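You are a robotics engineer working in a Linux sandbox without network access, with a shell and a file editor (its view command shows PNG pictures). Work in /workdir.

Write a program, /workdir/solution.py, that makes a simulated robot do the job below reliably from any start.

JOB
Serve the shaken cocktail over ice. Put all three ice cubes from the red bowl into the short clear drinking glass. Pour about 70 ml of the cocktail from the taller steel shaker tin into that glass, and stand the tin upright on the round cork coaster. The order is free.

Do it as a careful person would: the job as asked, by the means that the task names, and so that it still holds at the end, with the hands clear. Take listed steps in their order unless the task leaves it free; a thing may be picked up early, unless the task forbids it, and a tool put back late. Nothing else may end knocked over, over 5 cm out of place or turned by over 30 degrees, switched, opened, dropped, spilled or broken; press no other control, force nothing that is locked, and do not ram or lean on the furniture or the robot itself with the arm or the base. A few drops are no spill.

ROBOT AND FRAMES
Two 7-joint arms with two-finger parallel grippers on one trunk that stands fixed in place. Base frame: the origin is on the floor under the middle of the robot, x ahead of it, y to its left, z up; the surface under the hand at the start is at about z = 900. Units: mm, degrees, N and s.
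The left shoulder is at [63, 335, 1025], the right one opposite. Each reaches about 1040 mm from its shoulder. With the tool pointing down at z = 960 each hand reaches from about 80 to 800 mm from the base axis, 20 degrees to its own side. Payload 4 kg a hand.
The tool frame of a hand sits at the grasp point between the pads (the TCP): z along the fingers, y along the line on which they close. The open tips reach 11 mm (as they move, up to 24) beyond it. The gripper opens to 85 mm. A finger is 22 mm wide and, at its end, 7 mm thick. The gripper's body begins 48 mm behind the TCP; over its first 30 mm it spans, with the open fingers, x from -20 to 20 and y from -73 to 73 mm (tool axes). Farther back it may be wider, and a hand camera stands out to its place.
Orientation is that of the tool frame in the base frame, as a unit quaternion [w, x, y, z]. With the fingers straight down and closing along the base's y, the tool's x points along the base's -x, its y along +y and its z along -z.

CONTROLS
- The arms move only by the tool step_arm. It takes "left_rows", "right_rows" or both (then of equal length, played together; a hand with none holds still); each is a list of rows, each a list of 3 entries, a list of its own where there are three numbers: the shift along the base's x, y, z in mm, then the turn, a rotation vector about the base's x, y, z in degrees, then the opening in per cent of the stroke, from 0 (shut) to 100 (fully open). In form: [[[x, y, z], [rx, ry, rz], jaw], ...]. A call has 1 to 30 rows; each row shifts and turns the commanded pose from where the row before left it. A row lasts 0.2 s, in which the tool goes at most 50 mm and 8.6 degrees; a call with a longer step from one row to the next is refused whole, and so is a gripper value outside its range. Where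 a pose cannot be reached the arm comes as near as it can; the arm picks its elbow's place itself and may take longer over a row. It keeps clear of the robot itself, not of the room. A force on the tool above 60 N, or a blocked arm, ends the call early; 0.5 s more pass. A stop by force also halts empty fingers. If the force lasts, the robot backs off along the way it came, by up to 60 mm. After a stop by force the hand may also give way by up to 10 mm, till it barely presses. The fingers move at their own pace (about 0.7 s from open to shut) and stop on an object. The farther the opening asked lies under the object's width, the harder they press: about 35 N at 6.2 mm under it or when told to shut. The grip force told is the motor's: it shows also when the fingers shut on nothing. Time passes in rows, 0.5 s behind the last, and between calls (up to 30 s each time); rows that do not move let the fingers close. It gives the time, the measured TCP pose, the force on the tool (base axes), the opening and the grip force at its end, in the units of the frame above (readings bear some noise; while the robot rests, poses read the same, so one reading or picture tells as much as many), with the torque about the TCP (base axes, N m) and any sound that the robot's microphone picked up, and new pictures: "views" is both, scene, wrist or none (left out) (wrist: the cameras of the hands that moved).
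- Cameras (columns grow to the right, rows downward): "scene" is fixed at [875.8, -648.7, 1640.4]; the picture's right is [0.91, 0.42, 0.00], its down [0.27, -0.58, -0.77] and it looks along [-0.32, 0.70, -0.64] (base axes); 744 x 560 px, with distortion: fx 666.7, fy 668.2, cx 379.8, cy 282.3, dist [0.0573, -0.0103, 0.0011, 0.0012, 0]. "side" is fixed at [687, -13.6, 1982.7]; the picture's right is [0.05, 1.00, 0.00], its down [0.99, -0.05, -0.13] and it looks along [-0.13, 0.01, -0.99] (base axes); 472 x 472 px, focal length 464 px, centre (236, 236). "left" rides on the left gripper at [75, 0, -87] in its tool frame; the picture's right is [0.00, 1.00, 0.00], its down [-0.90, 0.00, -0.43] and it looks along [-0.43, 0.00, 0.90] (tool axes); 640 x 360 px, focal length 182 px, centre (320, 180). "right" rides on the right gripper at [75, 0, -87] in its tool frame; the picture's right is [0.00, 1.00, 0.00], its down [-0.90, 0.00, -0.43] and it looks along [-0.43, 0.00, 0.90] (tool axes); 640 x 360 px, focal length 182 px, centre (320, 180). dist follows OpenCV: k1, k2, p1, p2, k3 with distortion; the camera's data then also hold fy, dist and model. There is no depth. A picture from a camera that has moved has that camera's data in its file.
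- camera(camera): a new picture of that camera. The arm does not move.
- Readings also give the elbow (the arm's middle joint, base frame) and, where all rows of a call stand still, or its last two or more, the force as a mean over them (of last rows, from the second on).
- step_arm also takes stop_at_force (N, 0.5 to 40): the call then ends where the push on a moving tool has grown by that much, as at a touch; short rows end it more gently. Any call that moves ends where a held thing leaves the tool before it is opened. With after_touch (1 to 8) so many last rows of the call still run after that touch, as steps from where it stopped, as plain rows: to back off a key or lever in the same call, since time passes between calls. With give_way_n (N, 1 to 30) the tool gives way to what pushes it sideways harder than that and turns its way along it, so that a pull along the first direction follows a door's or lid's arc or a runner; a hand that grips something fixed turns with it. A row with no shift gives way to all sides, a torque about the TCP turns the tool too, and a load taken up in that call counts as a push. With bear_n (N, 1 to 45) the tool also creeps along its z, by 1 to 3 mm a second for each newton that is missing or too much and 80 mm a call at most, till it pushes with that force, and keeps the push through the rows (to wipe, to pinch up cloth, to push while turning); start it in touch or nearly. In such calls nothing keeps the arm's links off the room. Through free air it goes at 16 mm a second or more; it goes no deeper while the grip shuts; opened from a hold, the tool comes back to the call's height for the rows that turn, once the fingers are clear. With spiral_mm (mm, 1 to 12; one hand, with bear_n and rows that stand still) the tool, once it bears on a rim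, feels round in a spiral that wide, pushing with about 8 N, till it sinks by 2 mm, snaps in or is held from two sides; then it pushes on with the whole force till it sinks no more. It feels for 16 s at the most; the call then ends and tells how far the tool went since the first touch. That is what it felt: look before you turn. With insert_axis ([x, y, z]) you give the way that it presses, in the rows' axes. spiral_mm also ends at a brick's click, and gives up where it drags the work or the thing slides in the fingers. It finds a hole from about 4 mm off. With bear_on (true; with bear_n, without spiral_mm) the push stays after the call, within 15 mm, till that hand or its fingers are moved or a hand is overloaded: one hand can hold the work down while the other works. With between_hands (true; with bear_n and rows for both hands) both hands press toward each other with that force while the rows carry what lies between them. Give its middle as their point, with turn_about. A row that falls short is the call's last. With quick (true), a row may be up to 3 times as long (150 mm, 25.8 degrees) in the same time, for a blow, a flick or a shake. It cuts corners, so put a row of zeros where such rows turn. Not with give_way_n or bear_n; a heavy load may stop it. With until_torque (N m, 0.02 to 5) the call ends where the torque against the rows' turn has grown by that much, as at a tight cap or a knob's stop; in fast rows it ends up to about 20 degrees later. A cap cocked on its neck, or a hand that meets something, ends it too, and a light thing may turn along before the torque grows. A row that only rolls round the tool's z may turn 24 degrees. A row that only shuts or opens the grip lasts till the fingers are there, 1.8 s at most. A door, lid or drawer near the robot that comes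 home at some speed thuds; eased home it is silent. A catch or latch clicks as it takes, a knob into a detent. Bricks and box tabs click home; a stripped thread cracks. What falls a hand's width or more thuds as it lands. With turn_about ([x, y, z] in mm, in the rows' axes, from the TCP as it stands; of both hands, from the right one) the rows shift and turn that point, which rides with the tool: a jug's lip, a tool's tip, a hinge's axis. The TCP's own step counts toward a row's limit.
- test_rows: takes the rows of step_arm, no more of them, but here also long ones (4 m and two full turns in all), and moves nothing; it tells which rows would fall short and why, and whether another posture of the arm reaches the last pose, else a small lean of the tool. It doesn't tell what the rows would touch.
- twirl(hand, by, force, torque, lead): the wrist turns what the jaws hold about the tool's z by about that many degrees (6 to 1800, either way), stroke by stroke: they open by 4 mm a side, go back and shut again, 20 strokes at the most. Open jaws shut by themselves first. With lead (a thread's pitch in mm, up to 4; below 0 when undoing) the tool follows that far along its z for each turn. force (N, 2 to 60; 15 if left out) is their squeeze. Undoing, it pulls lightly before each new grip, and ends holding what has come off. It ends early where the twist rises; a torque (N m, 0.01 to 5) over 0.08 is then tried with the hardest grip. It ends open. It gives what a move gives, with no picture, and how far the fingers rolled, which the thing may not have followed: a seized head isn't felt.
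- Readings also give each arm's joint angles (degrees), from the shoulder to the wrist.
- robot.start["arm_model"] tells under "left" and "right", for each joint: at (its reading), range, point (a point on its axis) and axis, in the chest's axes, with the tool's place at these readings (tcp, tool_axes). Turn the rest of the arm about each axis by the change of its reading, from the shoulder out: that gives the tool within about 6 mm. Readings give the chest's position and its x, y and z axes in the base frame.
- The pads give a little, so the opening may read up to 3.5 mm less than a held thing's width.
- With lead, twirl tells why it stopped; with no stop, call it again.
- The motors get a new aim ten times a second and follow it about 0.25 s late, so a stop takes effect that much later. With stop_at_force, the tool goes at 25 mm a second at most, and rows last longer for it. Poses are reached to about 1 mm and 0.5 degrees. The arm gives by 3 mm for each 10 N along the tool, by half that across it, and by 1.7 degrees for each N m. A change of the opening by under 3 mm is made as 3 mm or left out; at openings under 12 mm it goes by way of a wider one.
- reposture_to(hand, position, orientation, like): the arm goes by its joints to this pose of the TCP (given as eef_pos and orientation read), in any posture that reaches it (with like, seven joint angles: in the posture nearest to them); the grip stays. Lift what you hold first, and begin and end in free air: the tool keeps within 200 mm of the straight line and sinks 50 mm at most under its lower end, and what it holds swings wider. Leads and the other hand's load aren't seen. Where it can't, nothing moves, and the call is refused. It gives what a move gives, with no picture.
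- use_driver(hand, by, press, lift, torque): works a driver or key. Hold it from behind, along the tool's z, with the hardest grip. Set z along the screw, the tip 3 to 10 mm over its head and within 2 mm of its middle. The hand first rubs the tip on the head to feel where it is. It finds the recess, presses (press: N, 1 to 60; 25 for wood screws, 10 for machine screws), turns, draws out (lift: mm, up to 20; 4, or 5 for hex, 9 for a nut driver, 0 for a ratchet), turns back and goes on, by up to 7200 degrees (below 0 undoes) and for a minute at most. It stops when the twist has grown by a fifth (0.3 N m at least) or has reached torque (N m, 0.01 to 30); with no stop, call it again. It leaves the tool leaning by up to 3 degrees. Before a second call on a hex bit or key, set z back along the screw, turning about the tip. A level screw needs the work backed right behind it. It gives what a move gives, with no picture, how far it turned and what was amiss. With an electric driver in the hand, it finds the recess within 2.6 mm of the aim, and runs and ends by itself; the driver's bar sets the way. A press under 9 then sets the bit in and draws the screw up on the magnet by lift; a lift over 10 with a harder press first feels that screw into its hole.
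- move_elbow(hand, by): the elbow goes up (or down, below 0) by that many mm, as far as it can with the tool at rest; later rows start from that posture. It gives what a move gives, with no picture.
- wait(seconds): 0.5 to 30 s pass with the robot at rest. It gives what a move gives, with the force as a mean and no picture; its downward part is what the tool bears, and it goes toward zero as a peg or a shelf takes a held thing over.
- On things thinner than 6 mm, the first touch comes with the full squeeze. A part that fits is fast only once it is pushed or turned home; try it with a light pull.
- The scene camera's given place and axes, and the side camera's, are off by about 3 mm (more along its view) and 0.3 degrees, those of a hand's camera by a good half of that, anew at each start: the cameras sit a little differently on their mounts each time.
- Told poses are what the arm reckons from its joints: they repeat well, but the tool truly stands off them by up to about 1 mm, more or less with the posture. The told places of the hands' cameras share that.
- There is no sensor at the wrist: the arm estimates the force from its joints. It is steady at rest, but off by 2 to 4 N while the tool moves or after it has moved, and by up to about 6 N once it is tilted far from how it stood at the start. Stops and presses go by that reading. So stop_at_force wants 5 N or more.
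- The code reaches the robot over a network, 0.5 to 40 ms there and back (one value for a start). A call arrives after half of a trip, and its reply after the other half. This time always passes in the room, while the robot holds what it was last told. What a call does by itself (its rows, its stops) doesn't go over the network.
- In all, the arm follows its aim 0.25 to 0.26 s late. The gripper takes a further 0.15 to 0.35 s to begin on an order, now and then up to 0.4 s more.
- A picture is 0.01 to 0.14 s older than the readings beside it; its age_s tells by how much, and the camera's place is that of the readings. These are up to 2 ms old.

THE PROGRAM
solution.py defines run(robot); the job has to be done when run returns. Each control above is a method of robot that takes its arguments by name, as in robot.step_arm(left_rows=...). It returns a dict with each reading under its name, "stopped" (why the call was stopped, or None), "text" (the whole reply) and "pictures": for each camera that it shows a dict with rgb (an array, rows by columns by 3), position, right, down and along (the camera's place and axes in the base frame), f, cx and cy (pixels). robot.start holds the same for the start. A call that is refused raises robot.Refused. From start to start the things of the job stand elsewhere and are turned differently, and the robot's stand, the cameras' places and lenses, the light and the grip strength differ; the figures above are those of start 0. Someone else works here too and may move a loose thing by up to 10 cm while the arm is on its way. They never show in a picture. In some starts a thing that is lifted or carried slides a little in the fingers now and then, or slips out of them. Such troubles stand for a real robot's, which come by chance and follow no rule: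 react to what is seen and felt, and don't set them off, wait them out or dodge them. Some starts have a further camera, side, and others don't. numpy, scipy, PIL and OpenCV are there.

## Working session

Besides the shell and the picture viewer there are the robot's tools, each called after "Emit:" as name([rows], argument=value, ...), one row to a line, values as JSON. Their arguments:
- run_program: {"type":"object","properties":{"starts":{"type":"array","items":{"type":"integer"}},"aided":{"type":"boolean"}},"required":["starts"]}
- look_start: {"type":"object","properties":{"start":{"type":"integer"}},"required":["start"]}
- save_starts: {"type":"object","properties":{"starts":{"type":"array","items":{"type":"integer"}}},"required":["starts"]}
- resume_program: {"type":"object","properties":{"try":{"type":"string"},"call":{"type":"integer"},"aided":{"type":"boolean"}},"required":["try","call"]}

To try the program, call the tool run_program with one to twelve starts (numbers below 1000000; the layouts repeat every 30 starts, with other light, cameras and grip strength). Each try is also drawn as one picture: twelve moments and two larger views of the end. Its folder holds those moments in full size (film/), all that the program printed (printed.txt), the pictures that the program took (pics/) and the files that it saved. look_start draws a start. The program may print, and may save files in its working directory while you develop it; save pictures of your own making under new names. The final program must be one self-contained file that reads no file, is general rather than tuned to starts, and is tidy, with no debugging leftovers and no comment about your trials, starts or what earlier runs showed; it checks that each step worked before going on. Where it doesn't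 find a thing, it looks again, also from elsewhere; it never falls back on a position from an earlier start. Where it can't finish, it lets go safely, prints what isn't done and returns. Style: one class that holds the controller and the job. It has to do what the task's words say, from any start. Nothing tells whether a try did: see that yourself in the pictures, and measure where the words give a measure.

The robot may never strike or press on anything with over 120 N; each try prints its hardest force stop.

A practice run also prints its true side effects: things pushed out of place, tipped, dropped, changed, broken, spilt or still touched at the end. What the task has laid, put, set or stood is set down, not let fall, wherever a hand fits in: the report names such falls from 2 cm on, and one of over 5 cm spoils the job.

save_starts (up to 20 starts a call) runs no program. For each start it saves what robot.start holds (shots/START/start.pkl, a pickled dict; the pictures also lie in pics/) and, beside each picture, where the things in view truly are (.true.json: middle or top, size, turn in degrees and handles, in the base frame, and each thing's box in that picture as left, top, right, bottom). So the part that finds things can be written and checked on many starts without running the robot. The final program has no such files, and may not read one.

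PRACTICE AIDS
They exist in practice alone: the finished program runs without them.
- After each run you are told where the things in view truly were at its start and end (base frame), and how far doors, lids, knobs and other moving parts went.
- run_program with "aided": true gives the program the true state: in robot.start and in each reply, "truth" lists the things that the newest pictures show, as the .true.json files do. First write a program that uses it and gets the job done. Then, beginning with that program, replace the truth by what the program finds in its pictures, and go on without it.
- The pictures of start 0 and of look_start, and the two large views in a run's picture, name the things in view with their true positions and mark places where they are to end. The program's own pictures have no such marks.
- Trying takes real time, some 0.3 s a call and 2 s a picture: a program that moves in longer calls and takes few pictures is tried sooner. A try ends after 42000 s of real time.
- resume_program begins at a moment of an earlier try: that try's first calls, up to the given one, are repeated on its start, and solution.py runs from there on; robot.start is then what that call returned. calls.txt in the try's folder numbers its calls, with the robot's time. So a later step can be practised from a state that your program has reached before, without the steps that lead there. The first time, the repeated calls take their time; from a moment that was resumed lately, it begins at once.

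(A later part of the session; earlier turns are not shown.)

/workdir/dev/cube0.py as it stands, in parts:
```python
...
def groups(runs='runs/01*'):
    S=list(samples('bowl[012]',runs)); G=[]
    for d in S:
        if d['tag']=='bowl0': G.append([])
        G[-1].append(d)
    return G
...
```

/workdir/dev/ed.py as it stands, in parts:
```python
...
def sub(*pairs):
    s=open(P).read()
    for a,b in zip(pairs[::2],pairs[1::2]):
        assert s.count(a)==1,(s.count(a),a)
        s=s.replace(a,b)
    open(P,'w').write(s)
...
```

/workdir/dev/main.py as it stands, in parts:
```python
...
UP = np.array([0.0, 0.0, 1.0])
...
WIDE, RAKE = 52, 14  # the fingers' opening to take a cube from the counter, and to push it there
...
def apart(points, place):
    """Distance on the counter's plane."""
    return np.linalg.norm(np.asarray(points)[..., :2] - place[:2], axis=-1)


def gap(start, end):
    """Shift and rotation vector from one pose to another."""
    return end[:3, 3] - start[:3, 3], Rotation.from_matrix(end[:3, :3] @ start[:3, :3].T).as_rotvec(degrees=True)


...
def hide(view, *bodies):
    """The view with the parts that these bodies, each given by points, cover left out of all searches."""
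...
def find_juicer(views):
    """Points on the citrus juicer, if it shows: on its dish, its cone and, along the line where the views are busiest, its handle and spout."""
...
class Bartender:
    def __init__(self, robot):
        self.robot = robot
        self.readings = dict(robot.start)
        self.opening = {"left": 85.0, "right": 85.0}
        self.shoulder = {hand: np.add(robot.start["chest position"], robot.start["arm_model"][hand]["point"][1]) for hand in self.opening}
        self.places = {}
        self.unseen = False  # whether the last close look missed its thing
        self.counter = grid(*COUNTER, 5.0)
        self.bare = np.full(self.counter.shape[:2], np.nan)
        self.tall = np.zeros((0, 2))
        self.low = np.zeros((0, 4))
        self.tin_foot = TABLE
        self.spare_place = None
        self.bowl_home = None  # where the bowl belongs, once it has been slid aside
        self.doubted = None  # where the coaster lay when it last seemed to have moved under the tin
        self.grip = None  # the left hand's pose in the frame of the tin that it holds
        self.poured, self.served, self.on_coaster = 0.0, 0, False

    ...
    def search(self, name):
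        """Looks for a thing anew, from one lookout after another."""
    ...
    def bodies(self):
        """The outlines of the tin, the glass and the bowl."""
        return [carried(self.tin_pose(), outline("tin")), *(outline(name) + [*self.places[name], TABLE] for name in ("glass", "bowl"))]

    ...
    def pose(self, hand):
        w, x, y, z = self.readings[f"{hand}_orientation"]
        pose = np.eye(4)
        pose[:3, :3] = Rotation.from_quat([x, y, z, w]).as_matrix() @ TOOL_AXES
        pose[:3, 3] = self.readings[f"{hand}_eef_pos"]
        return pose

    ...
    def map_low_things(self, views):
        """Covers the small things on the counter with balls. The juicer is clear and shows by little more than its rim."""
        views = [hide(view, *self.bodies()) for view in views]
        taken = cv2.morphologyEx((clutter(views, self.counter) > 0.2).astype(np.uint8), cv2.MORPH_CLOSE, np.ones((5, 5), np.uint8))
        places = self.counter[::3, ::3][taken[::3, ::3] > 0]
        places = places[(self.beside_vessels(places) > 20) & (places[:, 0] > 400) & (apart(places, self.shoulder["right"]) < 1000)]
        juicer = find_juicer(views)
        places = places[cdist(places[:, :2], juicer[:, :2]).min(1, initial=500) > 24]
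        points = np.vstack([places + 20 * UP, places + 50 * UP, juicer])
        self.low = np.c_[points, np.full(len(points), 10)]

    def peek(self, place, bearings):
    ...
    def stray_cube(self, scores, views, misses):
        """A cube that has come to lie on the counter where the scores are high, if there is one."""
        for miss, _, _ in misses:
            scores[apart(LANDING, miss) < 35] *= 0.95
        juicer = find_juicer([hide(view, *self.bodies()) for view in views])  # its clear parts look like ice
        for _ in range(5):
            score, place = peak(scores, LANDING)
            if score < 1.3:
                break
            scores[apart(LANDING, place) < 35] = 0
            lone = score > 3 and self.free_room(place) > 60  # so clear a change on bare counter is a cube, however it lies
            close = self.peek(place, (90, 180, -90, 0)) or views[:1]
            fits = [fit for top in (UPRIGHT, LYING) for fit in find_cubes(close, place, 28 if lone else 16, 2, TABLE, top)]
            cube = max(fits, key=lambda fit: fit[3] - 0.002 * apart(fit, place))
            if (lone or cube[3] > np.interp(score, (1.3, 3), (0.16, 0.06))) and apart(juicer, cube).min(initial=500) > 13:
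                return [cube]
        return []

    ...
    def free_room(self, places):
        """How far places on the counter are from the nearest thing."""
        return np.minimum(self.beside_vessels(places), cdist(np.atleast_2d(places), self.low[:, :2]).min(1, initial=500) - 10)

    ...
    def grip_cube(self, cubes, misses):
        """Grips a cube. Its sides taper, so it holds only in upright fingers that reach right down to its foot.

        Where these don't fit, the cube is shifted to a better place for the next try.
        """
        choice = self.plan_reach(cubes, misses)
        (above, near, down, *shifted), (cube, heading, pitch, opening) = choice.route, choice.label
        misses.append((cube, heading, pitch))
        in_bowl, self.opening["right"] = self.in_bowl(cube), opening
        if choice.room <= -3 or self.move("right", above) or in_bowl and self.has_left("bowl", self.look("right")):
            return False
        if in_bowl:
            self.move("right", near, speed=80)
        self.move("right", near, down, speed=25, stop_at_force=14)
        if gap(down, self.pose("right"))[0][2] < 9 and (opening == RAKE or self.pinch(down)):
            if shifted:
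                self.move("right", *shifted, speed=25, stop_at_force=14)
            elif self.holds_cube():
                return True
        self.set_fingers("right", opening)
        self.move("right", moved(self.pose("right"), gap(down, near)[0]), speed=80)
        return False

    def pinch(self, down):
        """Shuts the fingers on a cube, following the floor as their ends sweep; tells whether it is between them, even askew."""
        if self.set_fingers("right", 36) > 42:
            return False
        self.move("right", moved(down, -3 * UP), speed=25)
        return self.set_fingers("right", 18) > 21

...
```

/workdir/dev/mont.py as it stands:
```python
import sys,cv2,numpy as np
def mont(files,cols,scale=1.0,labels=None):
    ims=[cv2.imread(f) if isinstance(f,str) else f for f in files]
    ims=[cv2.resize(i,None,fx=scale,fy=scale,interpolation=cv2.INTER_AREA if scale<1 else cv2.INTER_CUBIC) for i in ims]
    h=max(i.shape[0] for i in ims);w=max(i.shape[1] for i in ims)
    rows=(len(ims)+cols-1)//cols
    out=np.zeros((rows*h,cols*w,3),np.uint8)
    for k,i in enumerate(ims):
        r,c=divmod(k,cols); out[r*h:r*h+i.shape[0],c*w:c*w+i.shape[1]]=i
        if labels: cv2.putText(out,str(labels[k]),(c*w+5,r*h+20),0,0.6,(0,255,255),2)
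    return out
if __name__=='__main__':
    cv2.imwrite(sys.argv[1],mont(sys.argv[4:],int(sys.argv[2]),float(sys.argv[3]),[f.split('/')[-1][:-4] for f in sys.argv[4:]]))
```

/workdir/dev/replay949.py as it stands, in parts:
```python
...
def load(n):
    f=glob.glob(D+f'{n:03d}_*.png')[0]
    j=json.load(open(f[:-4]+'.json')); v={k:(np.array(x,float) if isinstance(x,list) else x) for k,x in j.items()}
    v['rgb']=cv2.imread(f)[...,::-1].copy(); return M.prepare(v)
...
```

```bash
cd /workdir; grep -n "stray_cube ->" runs/046_start116/log.txt | head -3; n=$(grep -n "stray_cube ->" runs/046_start116/log.txt | head -1 | cut -d: -f1); sed -n "$((n)),$((n+45))p" runs/046_start116/log.txt | cut -c1-210; cat dev/tail.py | head -90
```

```text
322: 252.8  stray_cube -> [[622.0, -32.0, 60.0, 0.16]]
389: 313.3  stray_cube -> [[619.0, -37.0, 60.0, 0.12]]
448: 357.2  stray_cube -> [[616.0, -35.0, 60.0, 0.12]]
 252.8  stray_cube -> [[622.0, -32.0, 60.0, 0.16]]
 252.8  make_room([622.0, -32.0, 60.0, 0.16])
 252.8  make_room -> False
 252.8  grip_cube([[622.0, -32.0, 60.0, 0.16]],[[[658.0, -196.0, 90.0, 0.25],0.00,90]])
 252.8   plan_reach([[622.0, -32.0, 60.0, 0.16]],[[[658.0, -196.0, 90.0, 0.25],0.00,90]]) -> Choice(-41.2,room 13,[[622.0, -32.0, 60.0, 0.16],60.00,90,52]) cpu 5.2
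 260.6   move(right,<615,-32,1050.0 h60 p90.0 r-0.0>) -> None at <614,-32,1050.3 h60 p90.1 r-0.4> F[1.2, 0.1, 1.3] w52.4 j[25, 50, -10, 28, 8, 101, 29] 
 266.4   move(right,<615,-32,968.0 h60 p90.0 r-0.0>,<615,-32,923.0 h60 p90.0 r-0.0>,speed=25,stop_at_force=14) -> None at <618,-34,927.4 h59 p89.6 r0.0> F[1.6, -1.1, 6.7] w57.6 j[23, 50, -10, 50, 7, 79, 27] 
 272.3   set_fingers(right,36) -> 41.60 at <617,-32,927.1 h60 p89.9 r0.1> F[0.4, 0.7, 6.9] w41.6 j[24, 50, -10, 50, 7, 79, 27] 
 273.8   move(right,<615,-32,920.0 h60 p90.0 r-0.0>,speed=25) -> None at <615,-32,923.7 h60 p89.7 r0.1> F[-0.3, 1.0, 11.5] w39.6 j[23, 50, -10, 51, 7, 78, 27] 
 275.0   set_fingers(right,18) -> 33.70 at <617,-32,926.9 h60 p89.6 r-0.4> F[3.0, 0.8, 4.0] w33.7 j[24, 50, -10, 51, 8, 78, 27] 
 275.0  grip_cube -> True
 275.0  deliver_cube()
 276.7   move(right,<616,-32,1050.0 h60 p89.6 r-0.4>,speed=110,turn=30) -> None at <614,-33,1046.5 h60 p89.9 r-0.1> F[0.7, -0.2, -0.2] w33.7 j[25, 49, -10, 29, 7, 100, 29] 
 276.7   plan_drop() -> Choice(9.0,room 57,[30,65])
 276.7   rank in deliver_cube Choice(-8.9,room 52,None)
 279.2   move(right,<598,1,1054.3 h53 p83.7 r-1.3>,<565,69,1069.9 h37 p71.2 r-1.2>,<548,102,1077.7 h30 p65.0 r0.0>,speed=110,turn=30) -> None at <549,102,1078.3 h30 p64.7 r0.1> F[0.3, 0.5, 1.4] w33.7 j[42, 30, 
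 279.2   look #58 ('right',)
 279.2      peak in sight [0.62,[622.0, 145.0]]
 279.2   confirm(glass,[view]) -> True {'tin': '[896.14, 238.78]', 'glass': '[622.0, 145.0]', 'bowl': '[627.0, -198.0]', 'coaster': '[898.0, 239.0]'}
 280.8   move(right,<615,141,1067.7 h30 p65.0 r0.0>,speed=110,turn=30) -> None at <615,142,1067.2 h30 p65.0 r-0.2> F[0.0, -0.4, 2.4] w33.7 j[41, 43, -3, 44, 8, 68, -14] 
 280.8   look #59 ('right',)
 280.8      peak in sight [0.56,[627.0, 145.0]]
 280.8   has_left(glass,[view]) -> False {'tin': '[896.14, 238.78]', 'glass': '[622.0, 145.0]', 'bowl': '[627.0, -198.0]', 'coaster': '[898.0, 239.0]'}
 283.4   move(right,<615,141,1022.7 h30 p65.0 r0.0>,speed=25,stop_at_force=8) -> None at <615,141,1023.6 h30 p65.3 r-0.1> F[0.3, -0.6, 3.4] w33.7 j[41, 43, -3, 51, 8, 61, -15] 
 285.1   set_fingers(right,40.70) -> 40.00 at <615,141,1023.5 h30 p65.5 r0.0> F[0.8, -1.0, 2.8] w40.0 j[41, 43, -3, 51, 8, 61, -15] 
 286.2   move(right,<615,141,1067.7 h30 p65.0 r0.0>,speed=80) -> None at <614,141,1066.9 h30 p64.9 r0.2> F[0.6, 0.0, 1.4] w40.9 j[41, 42, -3, 45, 8, 67, -14] 
 287.4   move(right,<548,102,1077.7 h30 p65.0 r0.0>) -> None at <548,102,1078.1 h30 p64.5 r0.0> F[0.2, 0.3, 2.5] w40.9 j[42, 30, -3, 66, 9, 59, -18] 
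 287.4  deliver_cube -> True
 287.4  overview()
 288.3   move(right,<548,102,1130.0 h30 p64.5 r0.0>) -> None at <548,102,1130.4 h30 p64.8 r0.1> F[0.6, -0.6, 1.5] w40.9 j[42, 29, -3, 56, 8, 69, -16] 
 291.3   move(right,<450,-200,1220.0 h25 p45.0 r0.0>) -> None at <450,-200,1220.5 h25 p45.1 r-0.3> F[1.0, -1.1, 2.8] w40.9 j[26, -17, 10, 104, -4, 47, 11] 
 293.4   set_fingers(right,85) -> 84.80 at <450,-200,1219.7 h25 p45.1 r-0.3> F[0.3, -1.2, 2.7] w84.8 j[26, -17, 10, 104, -4, 47, 11] 
 294.7   reposture(right,<450,-200,1220.0 h25 p45.0 r0.0>) -> None
 294.7   look #60 ('scene', 'side', 'left', 'right')
 294.7   TRUE {(618.0, -37.0, 914.0): (60.0, 95), (641.0, -91.0, 913.0): (142.0, 180)}
 294.7  overview -> [view,view,view,view]
 294.7  cubes_in_bowl()
 294.7   rank in peek Choice(-5.7,room 25,None)
 297.0   move(right,<552,-103,1033.0 h-0 p90.0 r0.0>) -> None at <552,-102,1033.8 h-0 p89.9 r0.0> F[0.3, 0.8, 1.3] w84.8 j[20, 33, -7, 63, 4, 83, -28] 
 297.0   look #61 ('right',)
 297.0   rank in peek Choice(-10.2,room 25,None)
 300.2   move(right,<532,-273,1033.0 h90 p90.0 r0.0>) -> None at <531,-273,1031.9 h90 p90.0 r-0.2> F[0.1, -1.0, 0.3] w84.8 j[-10, 26, -26, 78, 11, 78, 73] 
 300.2   look #62 ('right',)
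 300.2   rank in peek Choice(-5.7,room 25,None)
 303.3   move(right,<552,-293,1033.0 h-0 p90.0 r0.0>) -> None at <553,-293,1033.8 h-0 p90.1 r0.5> F[-0.1, 0.4, 1.0] w84.8 j[0, 26, -6, 74, 2, 79, -6] 
 303.3   look #63 ('right',)


# ---- development logging ----
import functools, pickle, time as _time, traceback
_LOG = open("log.txt", "w")
_STATE = {"depth": 0, "bot": None, "n": 0}
def _short(x):
    if isinstance(x, Choice): return f"Choice({x.score:.1f},room {x.room:.0f},{_short(x.label)})"
    if isinstance(x, np.ndarray):
        if x.shape == (4, 4):
            h, r, p = Rotation.from_matrix(x[:3, :3]).as_euler("ZXY", degrees=True)
            return f"<{x[0,3]:.0f},{x[1,3]:.0f},{x[2,3]:.1f} h{h:.0f} p{p:.1f} r{r:.1f}>"
        return str(np.round(x, 2).tolist()) if x.size < 9 else f"arr{x.shape}"
    if isinstance(x, dict): return "view" if "rgb" in x else str({k: _short(v) for k, v in x.items()})
    if isinstance(x, (list, tuple)): return "[" + ",".join(_short(v) for v in x[:6]) + "]"
    if isinstance(x, (float, np.floating)): return f"{x:.2f}"
    return str(x)[:150]
def _say(text):
    bot = _STATE["bot"]
    _LOG.write(f"{bot.readings.get('time', 0):6.1f} " + " " * _STATE["depth"] + text + "\n"); _LOG.flush()
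def _wrap(function, name, enter=False, method=True):
    @functools.wraps(function)
    def wrapped(*args, **options):
        shown = ",".join(_short(a) for a in args[method:]) + "".join(f",{k}={v}" for k, v in options.items())
        if enter: _say(f"{name}({shown[:120]})")
        _STATE["depth"] += 1; began = _time.process_time()
        try: result = function(*args, **options)
        finally: _STATE["depth"] -= 1
        bot, extra = _STATE["bot"], ""
        if name in ("move", "set_fingers"):
            h = args[1]; r = bot.readings
            extra = f" at {_short(bot.pose(h))} F{r[h+'_ft_force']} w{r[h+'_grip_width']} j{[int(a) for a in r[h+'_joint angles']]} " + " ".join(str(v) for k, v in r.items() if "sound" in k and v)
            for k in [k for k in r if "sound" in k]: del r[k]
        if name in ("confirm", "has_left", "survey", "search"): extra = " " + _short(bot.places)
        spent = _time.process_time() - began
        _say((f"{name} " if enter else f"{name}({shown[:200]}) ") + f"-> {_short(result)}{extra}" + (f" cpu {spent:.1f}" if spent > 1.5 and not enter else ""))
        return result
    return wrapped
for _n in "survey unfold search take_tin pour fill park_tin touch_down leave_tin put_on_coaster serve_ice cubes_in_bowl stray_cube make_room slide_bowl restore_bowl grip_cube deliver_cube let_go start_over overview return_cube regain_posture".split():
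    if hasattr(Bartender, _n): setattr(Bartender, _n, _wrap(getattr(Bartender, _n), _n, True))
for _n in "move set_fingers reposture confirm has_left plan_pour plan_stand plan_drop plan_reach coaster_is_in_the_way".split():
    if hasattr(Bartender, _n): setattr(Bartender, _n, _wrap(getattr(Bartender, _n), _n))
for _n in "find tin_slip glass_rim drink_level find_cubes glass_change same_cork".split():
    globals()[_n] = _wrap(globals()[_n], _n, method=False)
_corr = np.corrcoef
def _telling_corr(x):
    r = _corr(x); _say(f"  cork {r[0,1]:.2f} n {len(x[0])}"); return r
np.corrcoef = _telling_corr
_peak = peak
def peak(scores, plane):
    result = _peak(scores, plane)
    caller = traceback.extract_stack(limit=2)[0].name
    if caller in ("sight", "stray_cube"): _say(f"  peak in {caller} {_short(result)}")
    return result
_look = Bartender.look
def _saving_look(self, *cameras):
    views = _look(self, *cameras); _STATE["n"] += 1
    tag = [f.name for f in traceback.extract_stack() if f.name not in ("wrapped", "_saving_look", "<listcomp>", "<genexpr>")][-1]
    keep = [{k: v for k, v in view.items() if k not in ("tones", "edges", "clear")} for view in views]
    names = [c for c in cameras if c in self.robot.start["pictures"]]
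    pickle.dump({"pictures": dict(zip(names, keep)), "places": dict(self.places), "grip": self.grip, "poured": self.poured,
                 "readings": {k: v for k, v in self.readings.items() if k not in ("pictures", "text", "arm_model")}}, open(f"{_STATE['n']:03d}_{tag}.pkl", "wb"))
    _say(f"look #{_STATE['n']} {cameras}")
    return views
Bartender.look = _saving_look
_follow = Bartender.can_follow
def _telling_follow(self, hand, choice):
    ok = _follow(self, hand, choice)
    if not ok: _say(f"CAN'T follow {_short(choice)} " + self.robot.test_rows(**{f"{hand}_rows": self.rows(hand, choice.route)})["text"][:170])
    return ok
Bartender.can_follow = _telling_follow
_rank = Bartender.rank
def _telling_rank(self, *args, **options):
    ranked = _rank(self, *args, **options)
    caller = traceback.extract_stack(limit=2)[0].name
    if caller == "choose": caller = traceback.extract_stack(limit=3)[0].name
    if ranked and caller in ("left_choices", "put_on_coaster", "peek", "plan_reach", "deliver_cube"): _say(f"rank in {caller} {_short(ranked[0])}")
    return ranked
Bartender.rank = _telling_rank
def run(robot):
    bot = _STATE["bot"] = Bartender(robot)
    try:
        bot.work()
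    finally:
        print(f"t={bot.readings['time']} poured {bot.poured:.1f} served {bot.served} coaster {bot.on_coaster} side {'side' in robot.start['pictures']}")
```

```bash
cd /workdir; ls runs/046_start116/*.pkl | sed -n 48,62p; cat > dev/peekpk.py <<'E'
import sys,pickle,glob,cv2,numpy as np; sys.path.insert(0,'/workdir/dev')
from mont import mont
run=sys.argv[1]; ims=[];lab=[]
for a in sys.argv[2:]:
    n,c=a.split(':'); f=glob.glob(f'/workdir/runs/{run}/{int(n):03d}_*.pkl')[0]
    im=pickle.load(open(f,'rb'))['pictures'][c]['rgb'][...,::-1]
    if c!='right' and c!='left': im=cv2.resize(im,(int(im.shape[1]*360/im.shape[0]),360)); im=np.pad(im,((0,0),(0,640-im.shape[1]),(0,0)))
    ims.append(np.ascontiguousarray(im)); lab.append(a)
cv2.imwrite('/workdir/view/a.png',mont(ims,2,1,lab))
E
python dev/peekpk.py 046_start116 55:right 56:right 58:right 59:right 60:scene 60:right
```

```text
runs/046_start116/048__truth_look.pkl
runs/046_start116/049__truth_look.pkl
runs/046_start116/050__truth_look.pkl
runs/046_start116/051__truth_look.pkl
runs/046_start116/052__truth_look.pkl
runs/046_start116/053__truth_look.pkl
runs/046_start116/054__truth_look.pkl
runs/046_start116/055__truth_look.pkl
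runs/046_start116/056__truth_look.pkl
runs/046_start116/057__truth_look.pkl
runs/046_start116/058__truth_look.pkl
runs/046_start116/059__truth_look.pkl
runs/046_start116/060__truth_look.pkl
runs/046_start116/061__truth_look.pkl
runs/046_start116/062__truth_look.pkl
```

View /workdir/view/a.png

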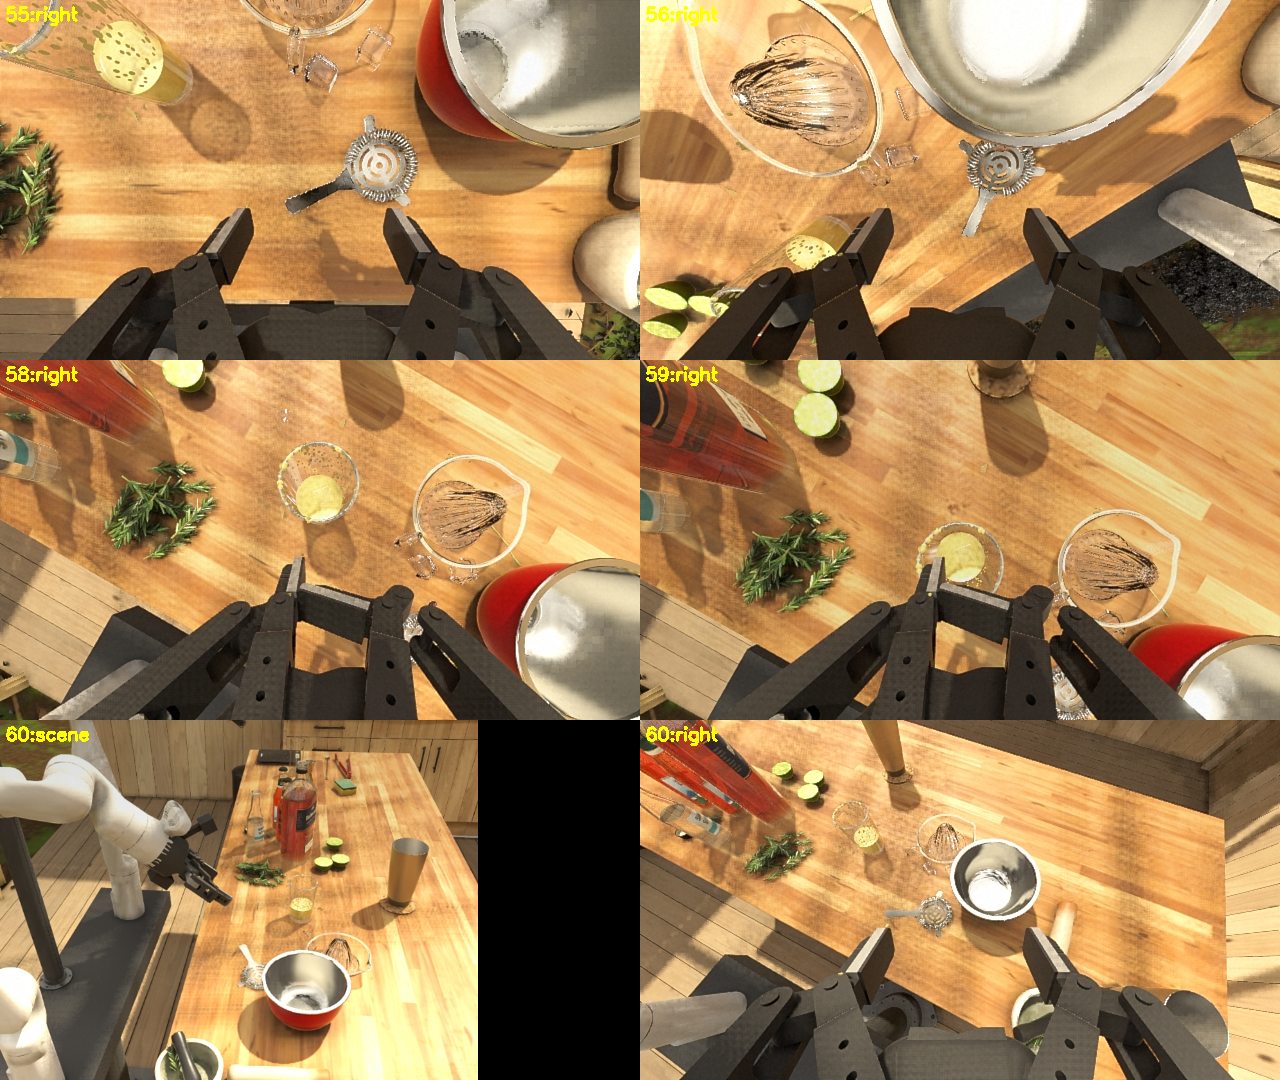

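```bash
cd /workdir; for s in 49 58 45 116; do echo "== $s"; grep -E "find\(.*juicer" runs/046_start$s/log.txt | cut -c1-110 | sed 's/find(.*juicer)//' | awk '{printf "%s | ", $0}' | sed 's/  */ /g'; echo; done
echo; echo widths after descent vs asked
python - <<'E'
import glob,re
rows=[]
for f in sorted(glob.glob('/workdir/runs/0[34]*/log.txt')):
    L=open(f).read().split('\n')
    for i,l in enumerate(L):
        m=re.search(r'plan_reach.*Choice\(.*,([\d.]+),(\d+)\]\)',l)
        if not m: continue
        op=float(m.group(2)); w=None; res=None; 
        for k in L[i+1:i+14]:
            if 'stop_at_force=14' in k and w is None:
                mm=re.search(r' w([\d.]+) ',k); w=float(mm.group(1))
            if 'grip_cube ->' in k: res='True' in k; break
        if w is not None: rows.append((round(w-op,1),op,res,f.split('/')[-2],l[:7]))
print(len(rows))
for r in sorted(rows):
    if abs(r[0])>1.5: print(r)
E
```

```text
== 49
 161.2 -> [720.0, -18.0] | 266.9 -> [720.0, -18.0] | 303.1 -> [736.0, -16.0] | 338.7 -> [742.0, -6.0] | 374.9 -> [742.0, 4.0] | 410.4 -> [742.0, 4.0] | 448.2 -> [746.0, 0.0] | 492.4 -> [746.0, 0.0] | 544.0 -> [746.0, 0.0] | 594.0 -> [746.0, 0.0] | 633.1 -> [734.0, -4.0] | 
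== 58
 149.6 -> [668.0, -18.0] | 274.6 -> [670.0, -20.0] | 321.8 -> [670.0, -20.0] | 374.8 -> [670.0, -20.0] | 444.4 -> [670.0, -20.0] | 519.0 -> [670.0, -20.0] | 594.5 -> [670.0, -20.0] | 670.9 -> [670.0, -20.0] | 754.6 -> [670.0, -20.0] | 831.6 -> [670.0, -20.0] | 909.4 -> [670.0, -20.0] | 989.0 -> [670.0, -20.0] | 1065.3 -> [670.0, -20.0] | 1144.0 -> [670.0, -20.0] | 1220.3 -> [670.0, -20.0] | 
== 45
 144.0 -> [622.0, -68.0] | 268.5 -> [622.0, -68.0] | 313.1 -> [622.0, -68.0] | 361.7 -> [622.0, -68.0] | 422.3 -> [624.0, -68.0] | 480.6 -> [622.0, -68.0] | 536.4 -> [622.0, -68.0] | 581.3 -> [622.0, -68.0] | 
== 116
 130.8 -> [722.0, -16.0] | 242.8 -> [722.0, -16.0] | 303.3 -> [712.0, -38.0] | 346.3 -> [706.0, -44.0] | 389.6 -> [700.0, -48.0] | 435.5 -> [700.0, -48.0] | 475.8 -> [700.0, -50.0] | 516.4 -> [700.0, -50.0] | 565.6 -> [708.0, -54.0] | 626.6 -> [708.0, -54.0] | 695.0 -> [708.0, -54.0] | 770.4 -> [708.0, -52.0] | 845.8 -> [708.0, -52.0] | 

widths after descent vs asked
224
(-38.4, 52.0, False, '040_start74', ' 345.5 ')
(-38.3, 52.0, False, '040_start116', ' 514.9 ')
(-38.0, 52.0, False, '040_start116', ' 461.2 ')
(-38.0, 52.0, False, '040_start116', ' 557.9 ')
(-38.0, 52.0, False, '040_start116', ' 695.7 ')
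(-38.0, 52.0, False, '040_start116', ' 775.4 ')
(-38.0, 52.0, False, '040_start116', ' 817.3 ')
(-37.6, 52.0, False, '040_start116', ' 599.2 ')
(-37.6, 52.0, False, '040_start116', ' 735.6 ')
(-37.6, 52.0, False, '040_start116', ' 867.0 ')
(-37.5, 52.0, False, '040_start16', ' 382.9 ')
(2.4, 68.0, False, '044_start116', ' 638.6 ')
(2.7, 52.0, False, '040_start116', ' 416.1 ')
(2.7, 52.0, False, '040_start116', ' 416.1 ')
(2.7, 52.0, False, '044_start116', ' 515.8 ')
(2.7, 52.0, False, '046_start116', ' 357.2 ')
(3.6, 52.0, False, '044_start116', ' 343.3 ')
(5.2, 52.0, False, '046_start116', ' 313.3 ')
(5.6, 52.0, False, '044_start116', ' 396.8 ')
(5.6, 52.0, True, '046_start116', ' 252.8 ')
(38.0, 14.0, True, '040_start16', ' 334.6 ')
(38.0, 14.0, True, '040_start16', ' 435.2 ')
(38.0, 14.0, True, '040_start74', ' 299.7 ')
(38.4, 14.0, False, '040_start116', ' 267.9 ')
(38.4, 14.0, False, '040_start116', ' 368.8 ')
(38.4, 14.0, True, '040_start116', ' 314.4 ')
(38.4, 14.0, True, '040_start74', ' 398.8 ')
(40.7, 14.0, False, '040_start116', ' 416.1 ')
```

```bash
cd /workdir; awk '$1>500 && $1<620' runs/046_start58/log.txt | grep -E "peak in stray|find_cubes|look #|stray_cube|rank in peek|FORCED|glass_change" | cut -c1-260
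```

```text
 509.4   look #82 ('scene', 'side', 'left', 'right')
 509.4  glass_change([view,view,view,view],[view,view,view,view],[877.0, 83.0]) -> 0.67
 509.4   rank in peek Choice(-5.7,room 25,None)
 512.4   look #83 ('right',)
 512.4   rank in peek Choice(-10.2,room 25,None)
 515.7   look #84 ('right',)
 515.7   rank in peek Choice(-5.7,room 25,None)
 519.0   look #85 ('right',)
 519.0   find_cubes([view,view,view],[533.37, -224.5],46,1,904.00) -> [[533.37, -226.5, 45.0, 0.03]]
 519.0  stray_cube(arr(281, 427),[view,view,view,view],[[[706.0, -177.0, 97.5, 0.09],7.50,90]])
 519.0     peak in stray_cube [4.55,[811.0, -12.0]]
 519.0   rank in peek Choice(-511.8,room -42,None)
 519.0   rank in peek Choice(-15.5,room 12,None)
 523.8   look #86 ('right',)
 523.8   rank in peek Choice(-4.1,room 41,None)
 525.7   look #87 ('right',)
 525.7   rank in peek Choice(-668596.0,room -150,None)
 525.7   find_cubes([view,view],[811.0, -12.0],16,2,900.00,[21,13.50,12.25]) -> [[810.0, -7.0, 30.0, -0.01],[769.0, -54.0, 127.5, -1.0]]
 525.7   find_cubes([view,view],[811.0, -12.0],16,2,900.00,[26.50,13.50,10.00]) -> [[810.0, -10.0, 30.0, -0.02],[769.0, -54.0, 120.0, -1.0]]
 525.7     peak in stray_cube [2.27,[682.0, -192.0]]
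 525.7   rank in peek Choice(-5.4,room 30,None)
 528.1   look #88 ('right',)
 528.1   rank in peek Choice(-10.3,room 25,None)
 531.4   look #89 ('right',)
 531.4   rank in peek Choice(-5.7,room 25,None)
 534.7   look #90 ('right',)
 534.7   rank in peek Choice(-18.0,room 14,None)
 536.5   look #91 ('right',)
 536.5   find_cubes([view,view,view,view],[682.0, -192.0],16,2,900.00,[21,13.50,12.25]) -> [[690.0, -185.0, 97.5, -0.01],[687.0, -207.0, 135.0, -0.03]]
 536.5   find_cubes([view,view,view,view],[682.0, -192.0],16,2,900.00,[26.50,13.50,10.00]) -> [[690.0, -185.0, 90.0, -0.01],[668.0, -185.0, 45.0, -0.03]]
 536.5     peak in stray_cube [1.99,[490.0, -324.0]]
 536.5   rank in peek Choice(-7.3,room 25,None)
 539.8   look #92 ('right',)
 539.8   rank in peek Choice(-3.8,room 42,None)
 541.3   look #93 ('right',)
 541.3   rank in peek Choice(-0.2,room 79,None)
 542.9   look #94 ('right',)
 542.9   rank in peek Choice(-4.7,room 38,None)
 545.0   look #95 ('right',)
 545.0   find_cubes([view,view,view,view],[490.0, -324.0],16,2,900.00,[21,13.50,12.25]) -> [[491.0, -322.0, 165.0, 0.02],[448.0, -366.0, 135.0, -1.0]]
 545.0   find_cubes([view,view,view,view],[490.0, -324.0],16,2,900.00,[26.50,13.50,10.00]) -> [[487.0, -319.0, 165.0, 0.01],[448.0, -366.0, 45.0, -1.0]]
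 545.0     peak in stray_cube [1.70,[628.0, -162.0]]
 545.0   rank in peek Choice(-5.8,room 25,None)
 548.2   look #96 ('right',)
 548.2   rank in peek Choice(-10.2,room 25,None)
 551.6   look #97 ('right',)
 551.6   rank in peek Choice(-5.8,room 25,None)
 554.9   look #98 ('right',)
 554.9   rank in peek Choice(-6.7,room 24,None)
 556.5   look #99 ('right',)
 556.5   find_cubes([view,view,view,view],[628.0, -162.0],16,2,900.00,[21,13.50,12.25]) -> [[637.0, -151.0, 52.5, -0.03],[634.0, -176.0, 90.0, -0.05]]
 556.5   find_cubes([view,view,view,view],[628.0, -162.0],16,2,900.00,[26.50,13.50,10.00]) -> [[635.0, -162.0, 0.0, -0.03],[613.0, -166.0, 150.0, -0.06]]
 556.5     peak in stray_cube [1.66,[550.0, -105.0]]
 556.5   rank in peek Choice(-5.9,room 25,None)
 559.3   look #100 ('right',)
 559.3   rank in peek Choice(-4.2,room 39,None)
 561.0   look #101 ('right',)
 561.0   rank in peek Choice(-10.3,room 16,None)
 562.4   look #102 ('right',)
 562.4   rank in peek Choice(-5.7,room 25,None)
 564.1   look #103 ('right',)
 564.1   find_cubes([view,view,view,view],[550.0, -105.0],16,2,900.00,[21,13.50,12.25]) -> [[537.0, -113.0, 82.5, -0.01],[559.0, -118.0, 0.0, -0.03]]
 564.1   find_cubes([view,view,view,view],[550.0, -105.0],16,2,900.00,[26.50,13.50,10.00]) -> [[541.0, -118.0, 165.0, 0.0],[565.0, -105.0, 172.5, -0.03]]
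 564.1  stray_cube -> []
 566.7   look #104 ('right',)
 585.4   look #105 ('scene', 'side', 'left', 'right')
 585.4   rank in peek Choice(-5.7,room 25,None)
 588.0   look #106 ('right',)
 588.0   rank in peek Choice(-10.2,room 25,None)
 591.2   look #107 ('right',)
 591.2   rank in peek Choice(-5.7,room 25,None)
 594.5   look #108 ('right',)
 594.5   find_cubes([view,view,view],[538.37, -227.5],46,1,904.00) -> [[534.37, -226.5, 52.5, 0.03]]
 594.5  stray_cube(arr(281, 427),[view,view,view,view],[[[706.0, -177.0, 97.5, 0.09],7.50,90],[[533.37, -226.5, 45.0, 0.03],45.00,90]])
 594.5     peak in stray_cube [4.63,[811.0, -12.0]]
 594.5   rank in peek Choice(-512.0,room -42,None)
 594.5   rank in peek Choice(-15.7,room 12,None)
 599.2   look #109 ('right',)
 599.2   rank in peek Choice(-4.1,room 41,None)
 600.9   look #110 ('right',)
 600.9   rank in peek Choice(-668596.0,room -150,None)
 600.9   find_cubes([view,view],[811.0, -12.0],16,2,900.00,[21,13.50,12.25]) -> [[810.0, -7.0, 30.0, 0.02],[769.0, -54.0, 127.5, -1.0]]
 600.9   find_cubes([view,view],[811.0, -12.0],16,2,900.00,[26.50,13.50,10.00]) -> [[810.0, -11.0, 30.0, 0.0],[769.0, -54.0, 120.0, -1.0]]
 600.9     peak in stray_cube [2.39,[682.0, -192.0]]
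 600.9   rank in peek Choice(-5.6,room 29,None)
 603.2   look #111 ('right',)
 603.2   rank in peek Choice(-10.3,room 25,None)
 606.5   look #112 ('right',)
 606.5   rank in peek Choice(-5.7,room 25,None)
 609.8   look #113 ('right',)
 609.8   rank in peek Choice(-17.9,room 14,None)
 611.6   look #114 ('right',)
 611.6   find_cubes([view,view,view,view],[682.0, -192.0],16,2,900.00,[21,13.50,12.25]) -> [[689.0, -185.0, 97.5, -0.01],[686.0, -207.0, 135.0, -0.02]]
 611.6   find_cubes([view,view,view,view],[682.0, -192.0],16,2,900.00,[26.50,13.50,10.00]) -> [[690.0, -184.0, 90.0, -0.0],[667.0, -188.0, 45.0, -0.02]]
 611.6     peak in stray_cube [2.01,[484.0, -321.0]]
 611.6   rank in peek Choice(-7.2,room 24,None)
 614.8   look #115 ('right',)
 614.8   rank in peek Choice(-3.0,room 52,None)
 616.3   look #116 ('right',)
 616.3   rank in peek Choice(-0.1,room 86,None)
 617.9   look #117 ('right',)
 617.9   rank in peek Choice(-4.9,room 66,None)
```

```bash
cd /workdir; cat dev/strayset.py | head -70; python - <<'E'
import glob,re,ast
# every candidate peak with its truth distance
out=[]
for f in sorted(glob.glob('/workdir/runs/04[46]*/log.txt')):
    L=open(f).read().split('\n'); seen=set(); allt=[]
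    for i,l in enumerate(L):
        if 'TRUE' in l:
            t=list(ast.literal_eval(l.split('TRUE ')[1]).keys()); allt.append((i,t))
    for i,l in enumerate(L):
        m=re.search(r'peak in stray_cube \[([\d.]+),\[([-\d.]+), ([-\d.]+)\]',l)
        if not m: continue
        s,x,y=map(float,m.groups())
        if s<2.2: continue
        key=(round(x/15),round(y/15))
        if key in seen: continue
        seen.add(key)
        cur=[t for j,t in allt if j<i][-1]
        d=min([((x-a)**2+(y-b)**2)**.5 for a,b,c in cur if c<930] or [-1])
        fits=[float(v) for k in L[i+1:i+22] if 'find_cubes' in k for v in re.findall(r'-> \[\[[-\d.]+, [-\d.]+, [-\d.]+, ([-\d.]+)\]',k)][:2]
        out.append((s,f.split('/')[-2],x,y,round(d),max(fits or [9])))
for o in sorted(out,reverse=True): print(o)
E
```

```text
import sys,pickle,cv2,numpy as np,glob,re,ast
sys.path.insert(0,'/workdir/dev')
import main as M
def cases(pats):
    for pat in pats:
      for run in sorted(glob.glob(f'/workdir/runs/{pat}')):
        true={};looks=None
        for l in open(run+'/log.txt'):
            if 'TRUE' in l: true=ast.literal_eval(l.split('TRUE ')[1])
            m=re.search(r'peak in stray_cube \[(.*?),(\[.*?\])',l)
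            if m: nov,place,looks=float(m.group(1)),np.array(eval(m.group(2))),[]
            m=re.search(r'look #(\d+)',l)
            if m and looks is not None: looks.append(int(m.group(1)))
            if 'stray_cube ->' in l and looks:
                fs=[glob.glob(f'{run}/{n:03d}_*.pkl') for n in looks]
                if all(fs):
                    near=[(k,v) for k,v in true.items() if np.hypot(*(np.array(k[:2])-place))<30]
                    yield run[14:],nov,place,near,[f[0] for f in fs]
                looks=None
if __name__=='__main__':
    from mont import mont
    ims=[];labs=[]
    for run,nov,place,near,fs in cases(sys.argv[1:]):
        vs=[M.prepare(pickle.load(open(f,'rb'))['pictures']['right']) for f in fs]
        c=M.find_cubes(vs,place,12,1,900)[0]
        print(run,nov,place,near,len(fs),np.round(c,2))
(7.44, '044_start49', 802.0, -144.0, 4, 0.1)
(7.34, '044_start49', 895.0, -126.0, 4, 0.13)
(6.89, '044_start45', 871.0, 69.0, 204, 0.04)
(6.48, '044_start49', 844.0, -141.0, 3, 0.12)
(6.2, '044_start45', 724.0, -234.0, 4, 0.19)
(6.13, '044_start45', 808.0, -129.0, 6, 0.21)
(6.02, '044_start49', 829.0, -138.0, 1, 0.15)
(5.85, '046_start49', 826.0, 24.0, -1, 0.24)
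(5.65, '046_start45', 754.0, -255.0, 4, 0.19)
(5.64, '044_start45', 658.0, -252.0, 3, 0.09)
(5.4, '044_start116', 601.0, 117.0, 176, 0.01)
(5.36, '044_start58', 811.0, -3.0, 214, 0.06)
(5.2, '046_start45', 862.0, -75.0, -1, 0.13)
(5.05, '046_start58', 724.0, -324.0, 11, 0.15)
(5.03, '044_start116', 781.0, -72.0, 124, 0.15)
(5.01, '046_start45', 739.0, -150.0, 8, 0.15)
(4.81, '046_start58', 850.0, -90.0, 7, 0.18)
(4.77, '046_start45', 703.0, -240.0, 7, 0.13)
(4.74, '044_start58', 844.0, -63.0, 2, 0.17)
(4.73, '046_start58', 766.0, -198.0, 12, 0.1)
(4.7, '044_start116', 781.0, -66.0, 125, 0.11)
(4.62, '044_start58', 883.0, 123.0, 193, 0.11)
(4.56, '044_start45', 712.0, -264.0, 13, 0.16)
(4.55, '046_start58', 811.0, -12.0, 5, -0.01)
(4.55, '046_start49', 625.0, -93.0, -1, 0.16)
(4.5, '046_start45', 709.0, -291.0, 9, 0.19)
(4.48, '046_start45', 673.0, -186.0, 4, 0.13)
(4.46, '046_start58', 703.0, -186.0, 9, 0.09)
(4.39, '044_start116', 655.0, -6.0, 81, 0.06)
(4.34, '044_start58', 802.0, -3.0, 223, 0.01)
(4.23, '044_start58', 847.0, 51.0, 188, 0.08)
(4.2, '046_start45', 718.0, -219.0, 13, 0.13)
(4.14, '044_start116', 622.0, -54.0, 6, 0.24)
(4.12, '044_start58', 913.0, 93.0, 151, 0.11)
(4.07, '044_start116', 688.0, 39.0, 130, 0.02)
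(3.97, '046_start49', 838.0, 66.0, 26, 0.12)
(3.86, '046_start116', 622.0, -30.0, -1, 0.16)
(3.84, '044_start116', 790.0, 0.0, 158, 0.09)
(3.76, '044_start58', 898.0, 102.0, 168, 0.16)
(3.74, '044_start116', 814.0, 21.0, 190, 0.06)
(3.68, '046_start116', 628.0, -33.0, 15, 0.13)
(3.48, '044_start116', 826.0, 9.0, 193, -0.02)
(3.19, '044_start116', 493.0, -228.0, 222, -0.01)
(3.07, '046_start116', 667.0, -6.0, 77, -0.05)
(3.07, '044_start116', 640.0, -54.0, 6, 0.33)
(3.04, '046_start116', 790.0, 0.0, 178, 0.02)
(3.04, '046_start116', 766.0, -120.0, 139, 0.0)
(3.01, '046_start116', 640.0, -72.0, 23, -0.01)
(2.96, '046_start116', 754.0, -54.0, 133, 0.04)
(2.96, '046_start116', 742.0, -120.0, 115, -0.02)
(2.79, '046_start116', 721.0, 21.0, 134, 0.06)
(2.7, '046_start116', 787.0, 3.0, 182, 0.07)
(2.68, '046_start116', 730.0, -129.0, 105, -0.06)
(2.36, '044_start116', 526.0, -180.0, 163, 0.01)
(2.36, '044_start116', 499.0, -279.0, 259, -0.03)
(2.27, '046_start58', 682.0, -192.0, 224, -0.01)
```

```bash
cd /workdir; cat dev/ed.py; cat dev/plan44.py | head -50
```

```text
P='/workdir/dev/main.py'
def sub(*pairs):
    s=open(P).read()
    for a,b in zip(pairs[::2],pairs[1::2]):
        assert s.count(a)==1,(s.count(a),a)
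        s=s.replace(a,b)
    open(P,'w').write(s)
def method(name,text):
    """replace a whole def (function or method) by text"""
    import re
    s=open(P).read()
    m=re.search(r'^( *)def '+name+r'\(.*?(?=^\1(?:def |@|# |class )|^def |^class |\Z)',s,re.S|re.M); assert m,name
    tail='\n\n' if m.group(1) else '\n\n\n'
    if m.group(1) and s[m.end():].startswith('def '): tail='\n\n\n'
    s=s[:m.start()]+(text.strip('\n')+tail if text.strip() else '')+s[m.end():]
    open(P,'w').write(s)
import sys,time,re,pickle,glob; sys.path.insert(0,'/workdir/dev')
import lowmap, main as M; from main import *; from mont import mont
np.set_printoptions(suppress=True,precision=2)
def kinds(bot,c):
    out=[]
    for name,o in (('pick',bot.pick_options(c,[c],[])),('rake',bot.rake_options(c,[])),('drag',bot.drag_options(c,[]))):
        r=bot.rank_low(list(o))
        if not r: continue
        ch=r[0]; bot.opening['right']=ch.label[3]
        posts=[(*bot.places[n], SHAPES[n][1], TABLE + SHAPES[n][2]) for n in SHAPES]
        print('  ',name,f'score {ch.score:.0f} merit {ch.merit:.0f}',[round(float(x)) for x in ch.label[1:]],'shift',(ch.route[-1][:2,3]-ch.route[2][:2,3]).round(),'rooms',bot.leeway('right',ch.route,posts,bot.low).round()[[0,2,3,4,6]])
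ims=[]
for run,cs in (('044_start49',[(889,-131,37.5),(799,-147,135),(677,-103,12)]),('044_start58',[(846,-62,119)]),('044_start116',[(619,-58,112.5),(640,-61,105)])):
    bot,views,b=lowmap.bot_of(run); im,px=lowmap.canvas(bot,b,915.)
    for c in cs:
        print(run,c); kinds(bot,np.array([*c,.15])); cv2.circle(im,px(c),9,(0,0,255),2)
    ims.append(np.ascontiguousarray(im[::-1,::-1]))
cv2.imwrite('/workdir/view/a.png',mont(ims,3,0.9))
print('--- after making room')
for run,cs in (('044_start49',[(677,-103,12)]),('044_start116',[(619,-58,112.5),(640,-61,105),(658,-87,104)]),('044_start45',[(656,-250,172)])):
  for c in cs:
    bot,views,b=lowmap.bot_of(run); bot.bowl_home=None; c=np.array([*c,.15]); home=bot.places['bowl']
    bot.can_follow=lambda *a:True; bot.travel=bot.move=lambda *a,**k:None
    print(run,c,bot.make_room(c),bot.places['bowl']-home); kinds(bot,c)
```

```bash
cd /workdir; python - <<'E'
import sys; sys.path.insert(0,'dev')
from ed import *
sub('''        self.low = np.zeros((0, 4))
''','''        self.strewn = self.juicer = np.zeros((0, 3))  # points on the small things on the counter
''',
'''        """Covers the small things on the counter with balls. The juicer is clear and shows by little more than its rim."""
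''','''        """Finds the small things on the counter. The juicer is clear and shows by little more than its rim."""
''',
'''        juicer = find_juicer(views)
        places = places[cdist(places[:, :2], juicer[:, :2]).min(1, initial=500) > 24]
        points = np.vstack([places + 20 * UP, places + 50 * UP, juicer])
        self.low = np.c_[points, np.full(len(points), 10)]
''','''        self.juicer = find_juicer(views)
        places = places[cdist(places[:, :2], self.juicer[:, :2]).min(1, initial=500) > 24]
        self.strewn = np.vstack([places + 20 * UP, places + 50 * UP])

    @property
    def low(self):
        """Balls that cover the small things on the counter."""
        points = np.vstack([self.strewn, self.juicer])
        return np.c_[points, np.full(len(points), 10)]
''',
'''        juicer = find_juicer([hide(view, *self.bodies()) for view in views])  # its clear parts look like ice
''','''        juicer = find_juicer([hide(view, *self.bodies()) for view in views])  # its clear parts look like ice
        if len(juicer) and np.linalg.norm(cdist(juicer[:1], self.juicer[:1]).min(initial=500)) > 6:
            self.juicer = juicer
''',
'score > 3 and self.free_room(place) > 60','score > 3.5 and self.free_room(place) > 20',
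'and apart(juicer, cube).min(initial=500) > 13','and apart(self.juicer, cube).min(initial=500) > 13',
'''        if gap(down, self.pose("right"))[0][2] < 9 and (opening == RAKE or self.pinch(down)):
''','''        spread = self.readings["right_grip_width"] > opening + 3  # a finger has come down on something
        if gap(down, self.pose("right"))[0][2] < 9 and not spread and (opening == RAKE or self.pinch(down)):
''')
sub('''        if len(juicer) and np.linalg.norm(cdist(juicer[:1], self.juicer[:1]).min(initial=500)) > 6:
''','''        if len(juicer) and apart(self.juicer[:1], juicer[0]).min(initial=500) > 6:
''')
E
cat dev/lowmap.py; grep -n "self.low" dev/main.py
```

```text
import sys,pickle,cv2,numpy as np,glob
sys.path.insert(0,'/workdir/dev')
import main as M
from mont import mont
def bot_of(run):
    d=f'/workdir/runs/{run}'
    import re; L=open(d+'/log.txt').read().split('serve_ice()')[1]; a,b=(pickle.load(open(glob.glob(d+f'/{int(n):03d}_*.pkl')[0],'rb')) for n in re.findall(r'look #(\d+)',L)[:2])
    bot=M.Bartender.__new__(M.Bartender); bot.places=b['places']; bot.grip=None; bot.tin_foot=906.; bot.counter=M.grid(*M.COUNTER,5.0)
    bot.readings=b['readings']; bot.opening={'left':85,'right':85}; bot.tall=np.zeros((0,2))
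    bot.shoulder={"left":np.array([63,335,1025.]),"right":np.array([63,-335,1025.])}
    views=[M.prepare(p) for s in (a,b) for p in s['pictures'].values()]
    bot.map_low_things(views); return bot,views,b
def canvas(bot,b,z=935.):
    v=M.prepare(b['pictures'].get('side',b['pictures']['scene'])); pl=M.grid((640,-50),(330,400),1.5,z)
    im=np.ascontiguousarray(M.sample(v,v['rgb'],pl)[0][...,::-1])
    px=lambda p:(int((p[1]-pl[0,0,1])/1.5),int((p[0]-pl[0,0,0])/1.5))
    for p in bot.low: cv2.circle(im,px(p),2,(255,0,0),-1)
    return im,px
if __name__=='__main__':
    ims=[]
    for run in sys.argv[1:]:
        bot,views,b=bot_of(run); im,px=canvas(bot,b); ims.append(np.ascontiguousarray(im[::-1,::-1]))
    cv2.imwrite('/workdir/view/a.png',mont(ims,3,1,sys.argv[1:]))
1094:        goals = [(goal, apart(goal, cube) - 2 * max(95 - apart(self.low, goal).min(initial=500), 0))
1130:        return np.minimum(self.beside_vessels(places), cdist(np.atleast_2d(places), self.low[:, :2]).min(1, initial=500) - 10)
1196:            self.opening["right"], low = label[3], self.low[apart(self.low, label[0]) < 330]
1245:        return np.exp(-0.5 * (cdist(poses[:, :2, 3], self.low[:, :2]) / 50) ** 2).sum() / 110
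```

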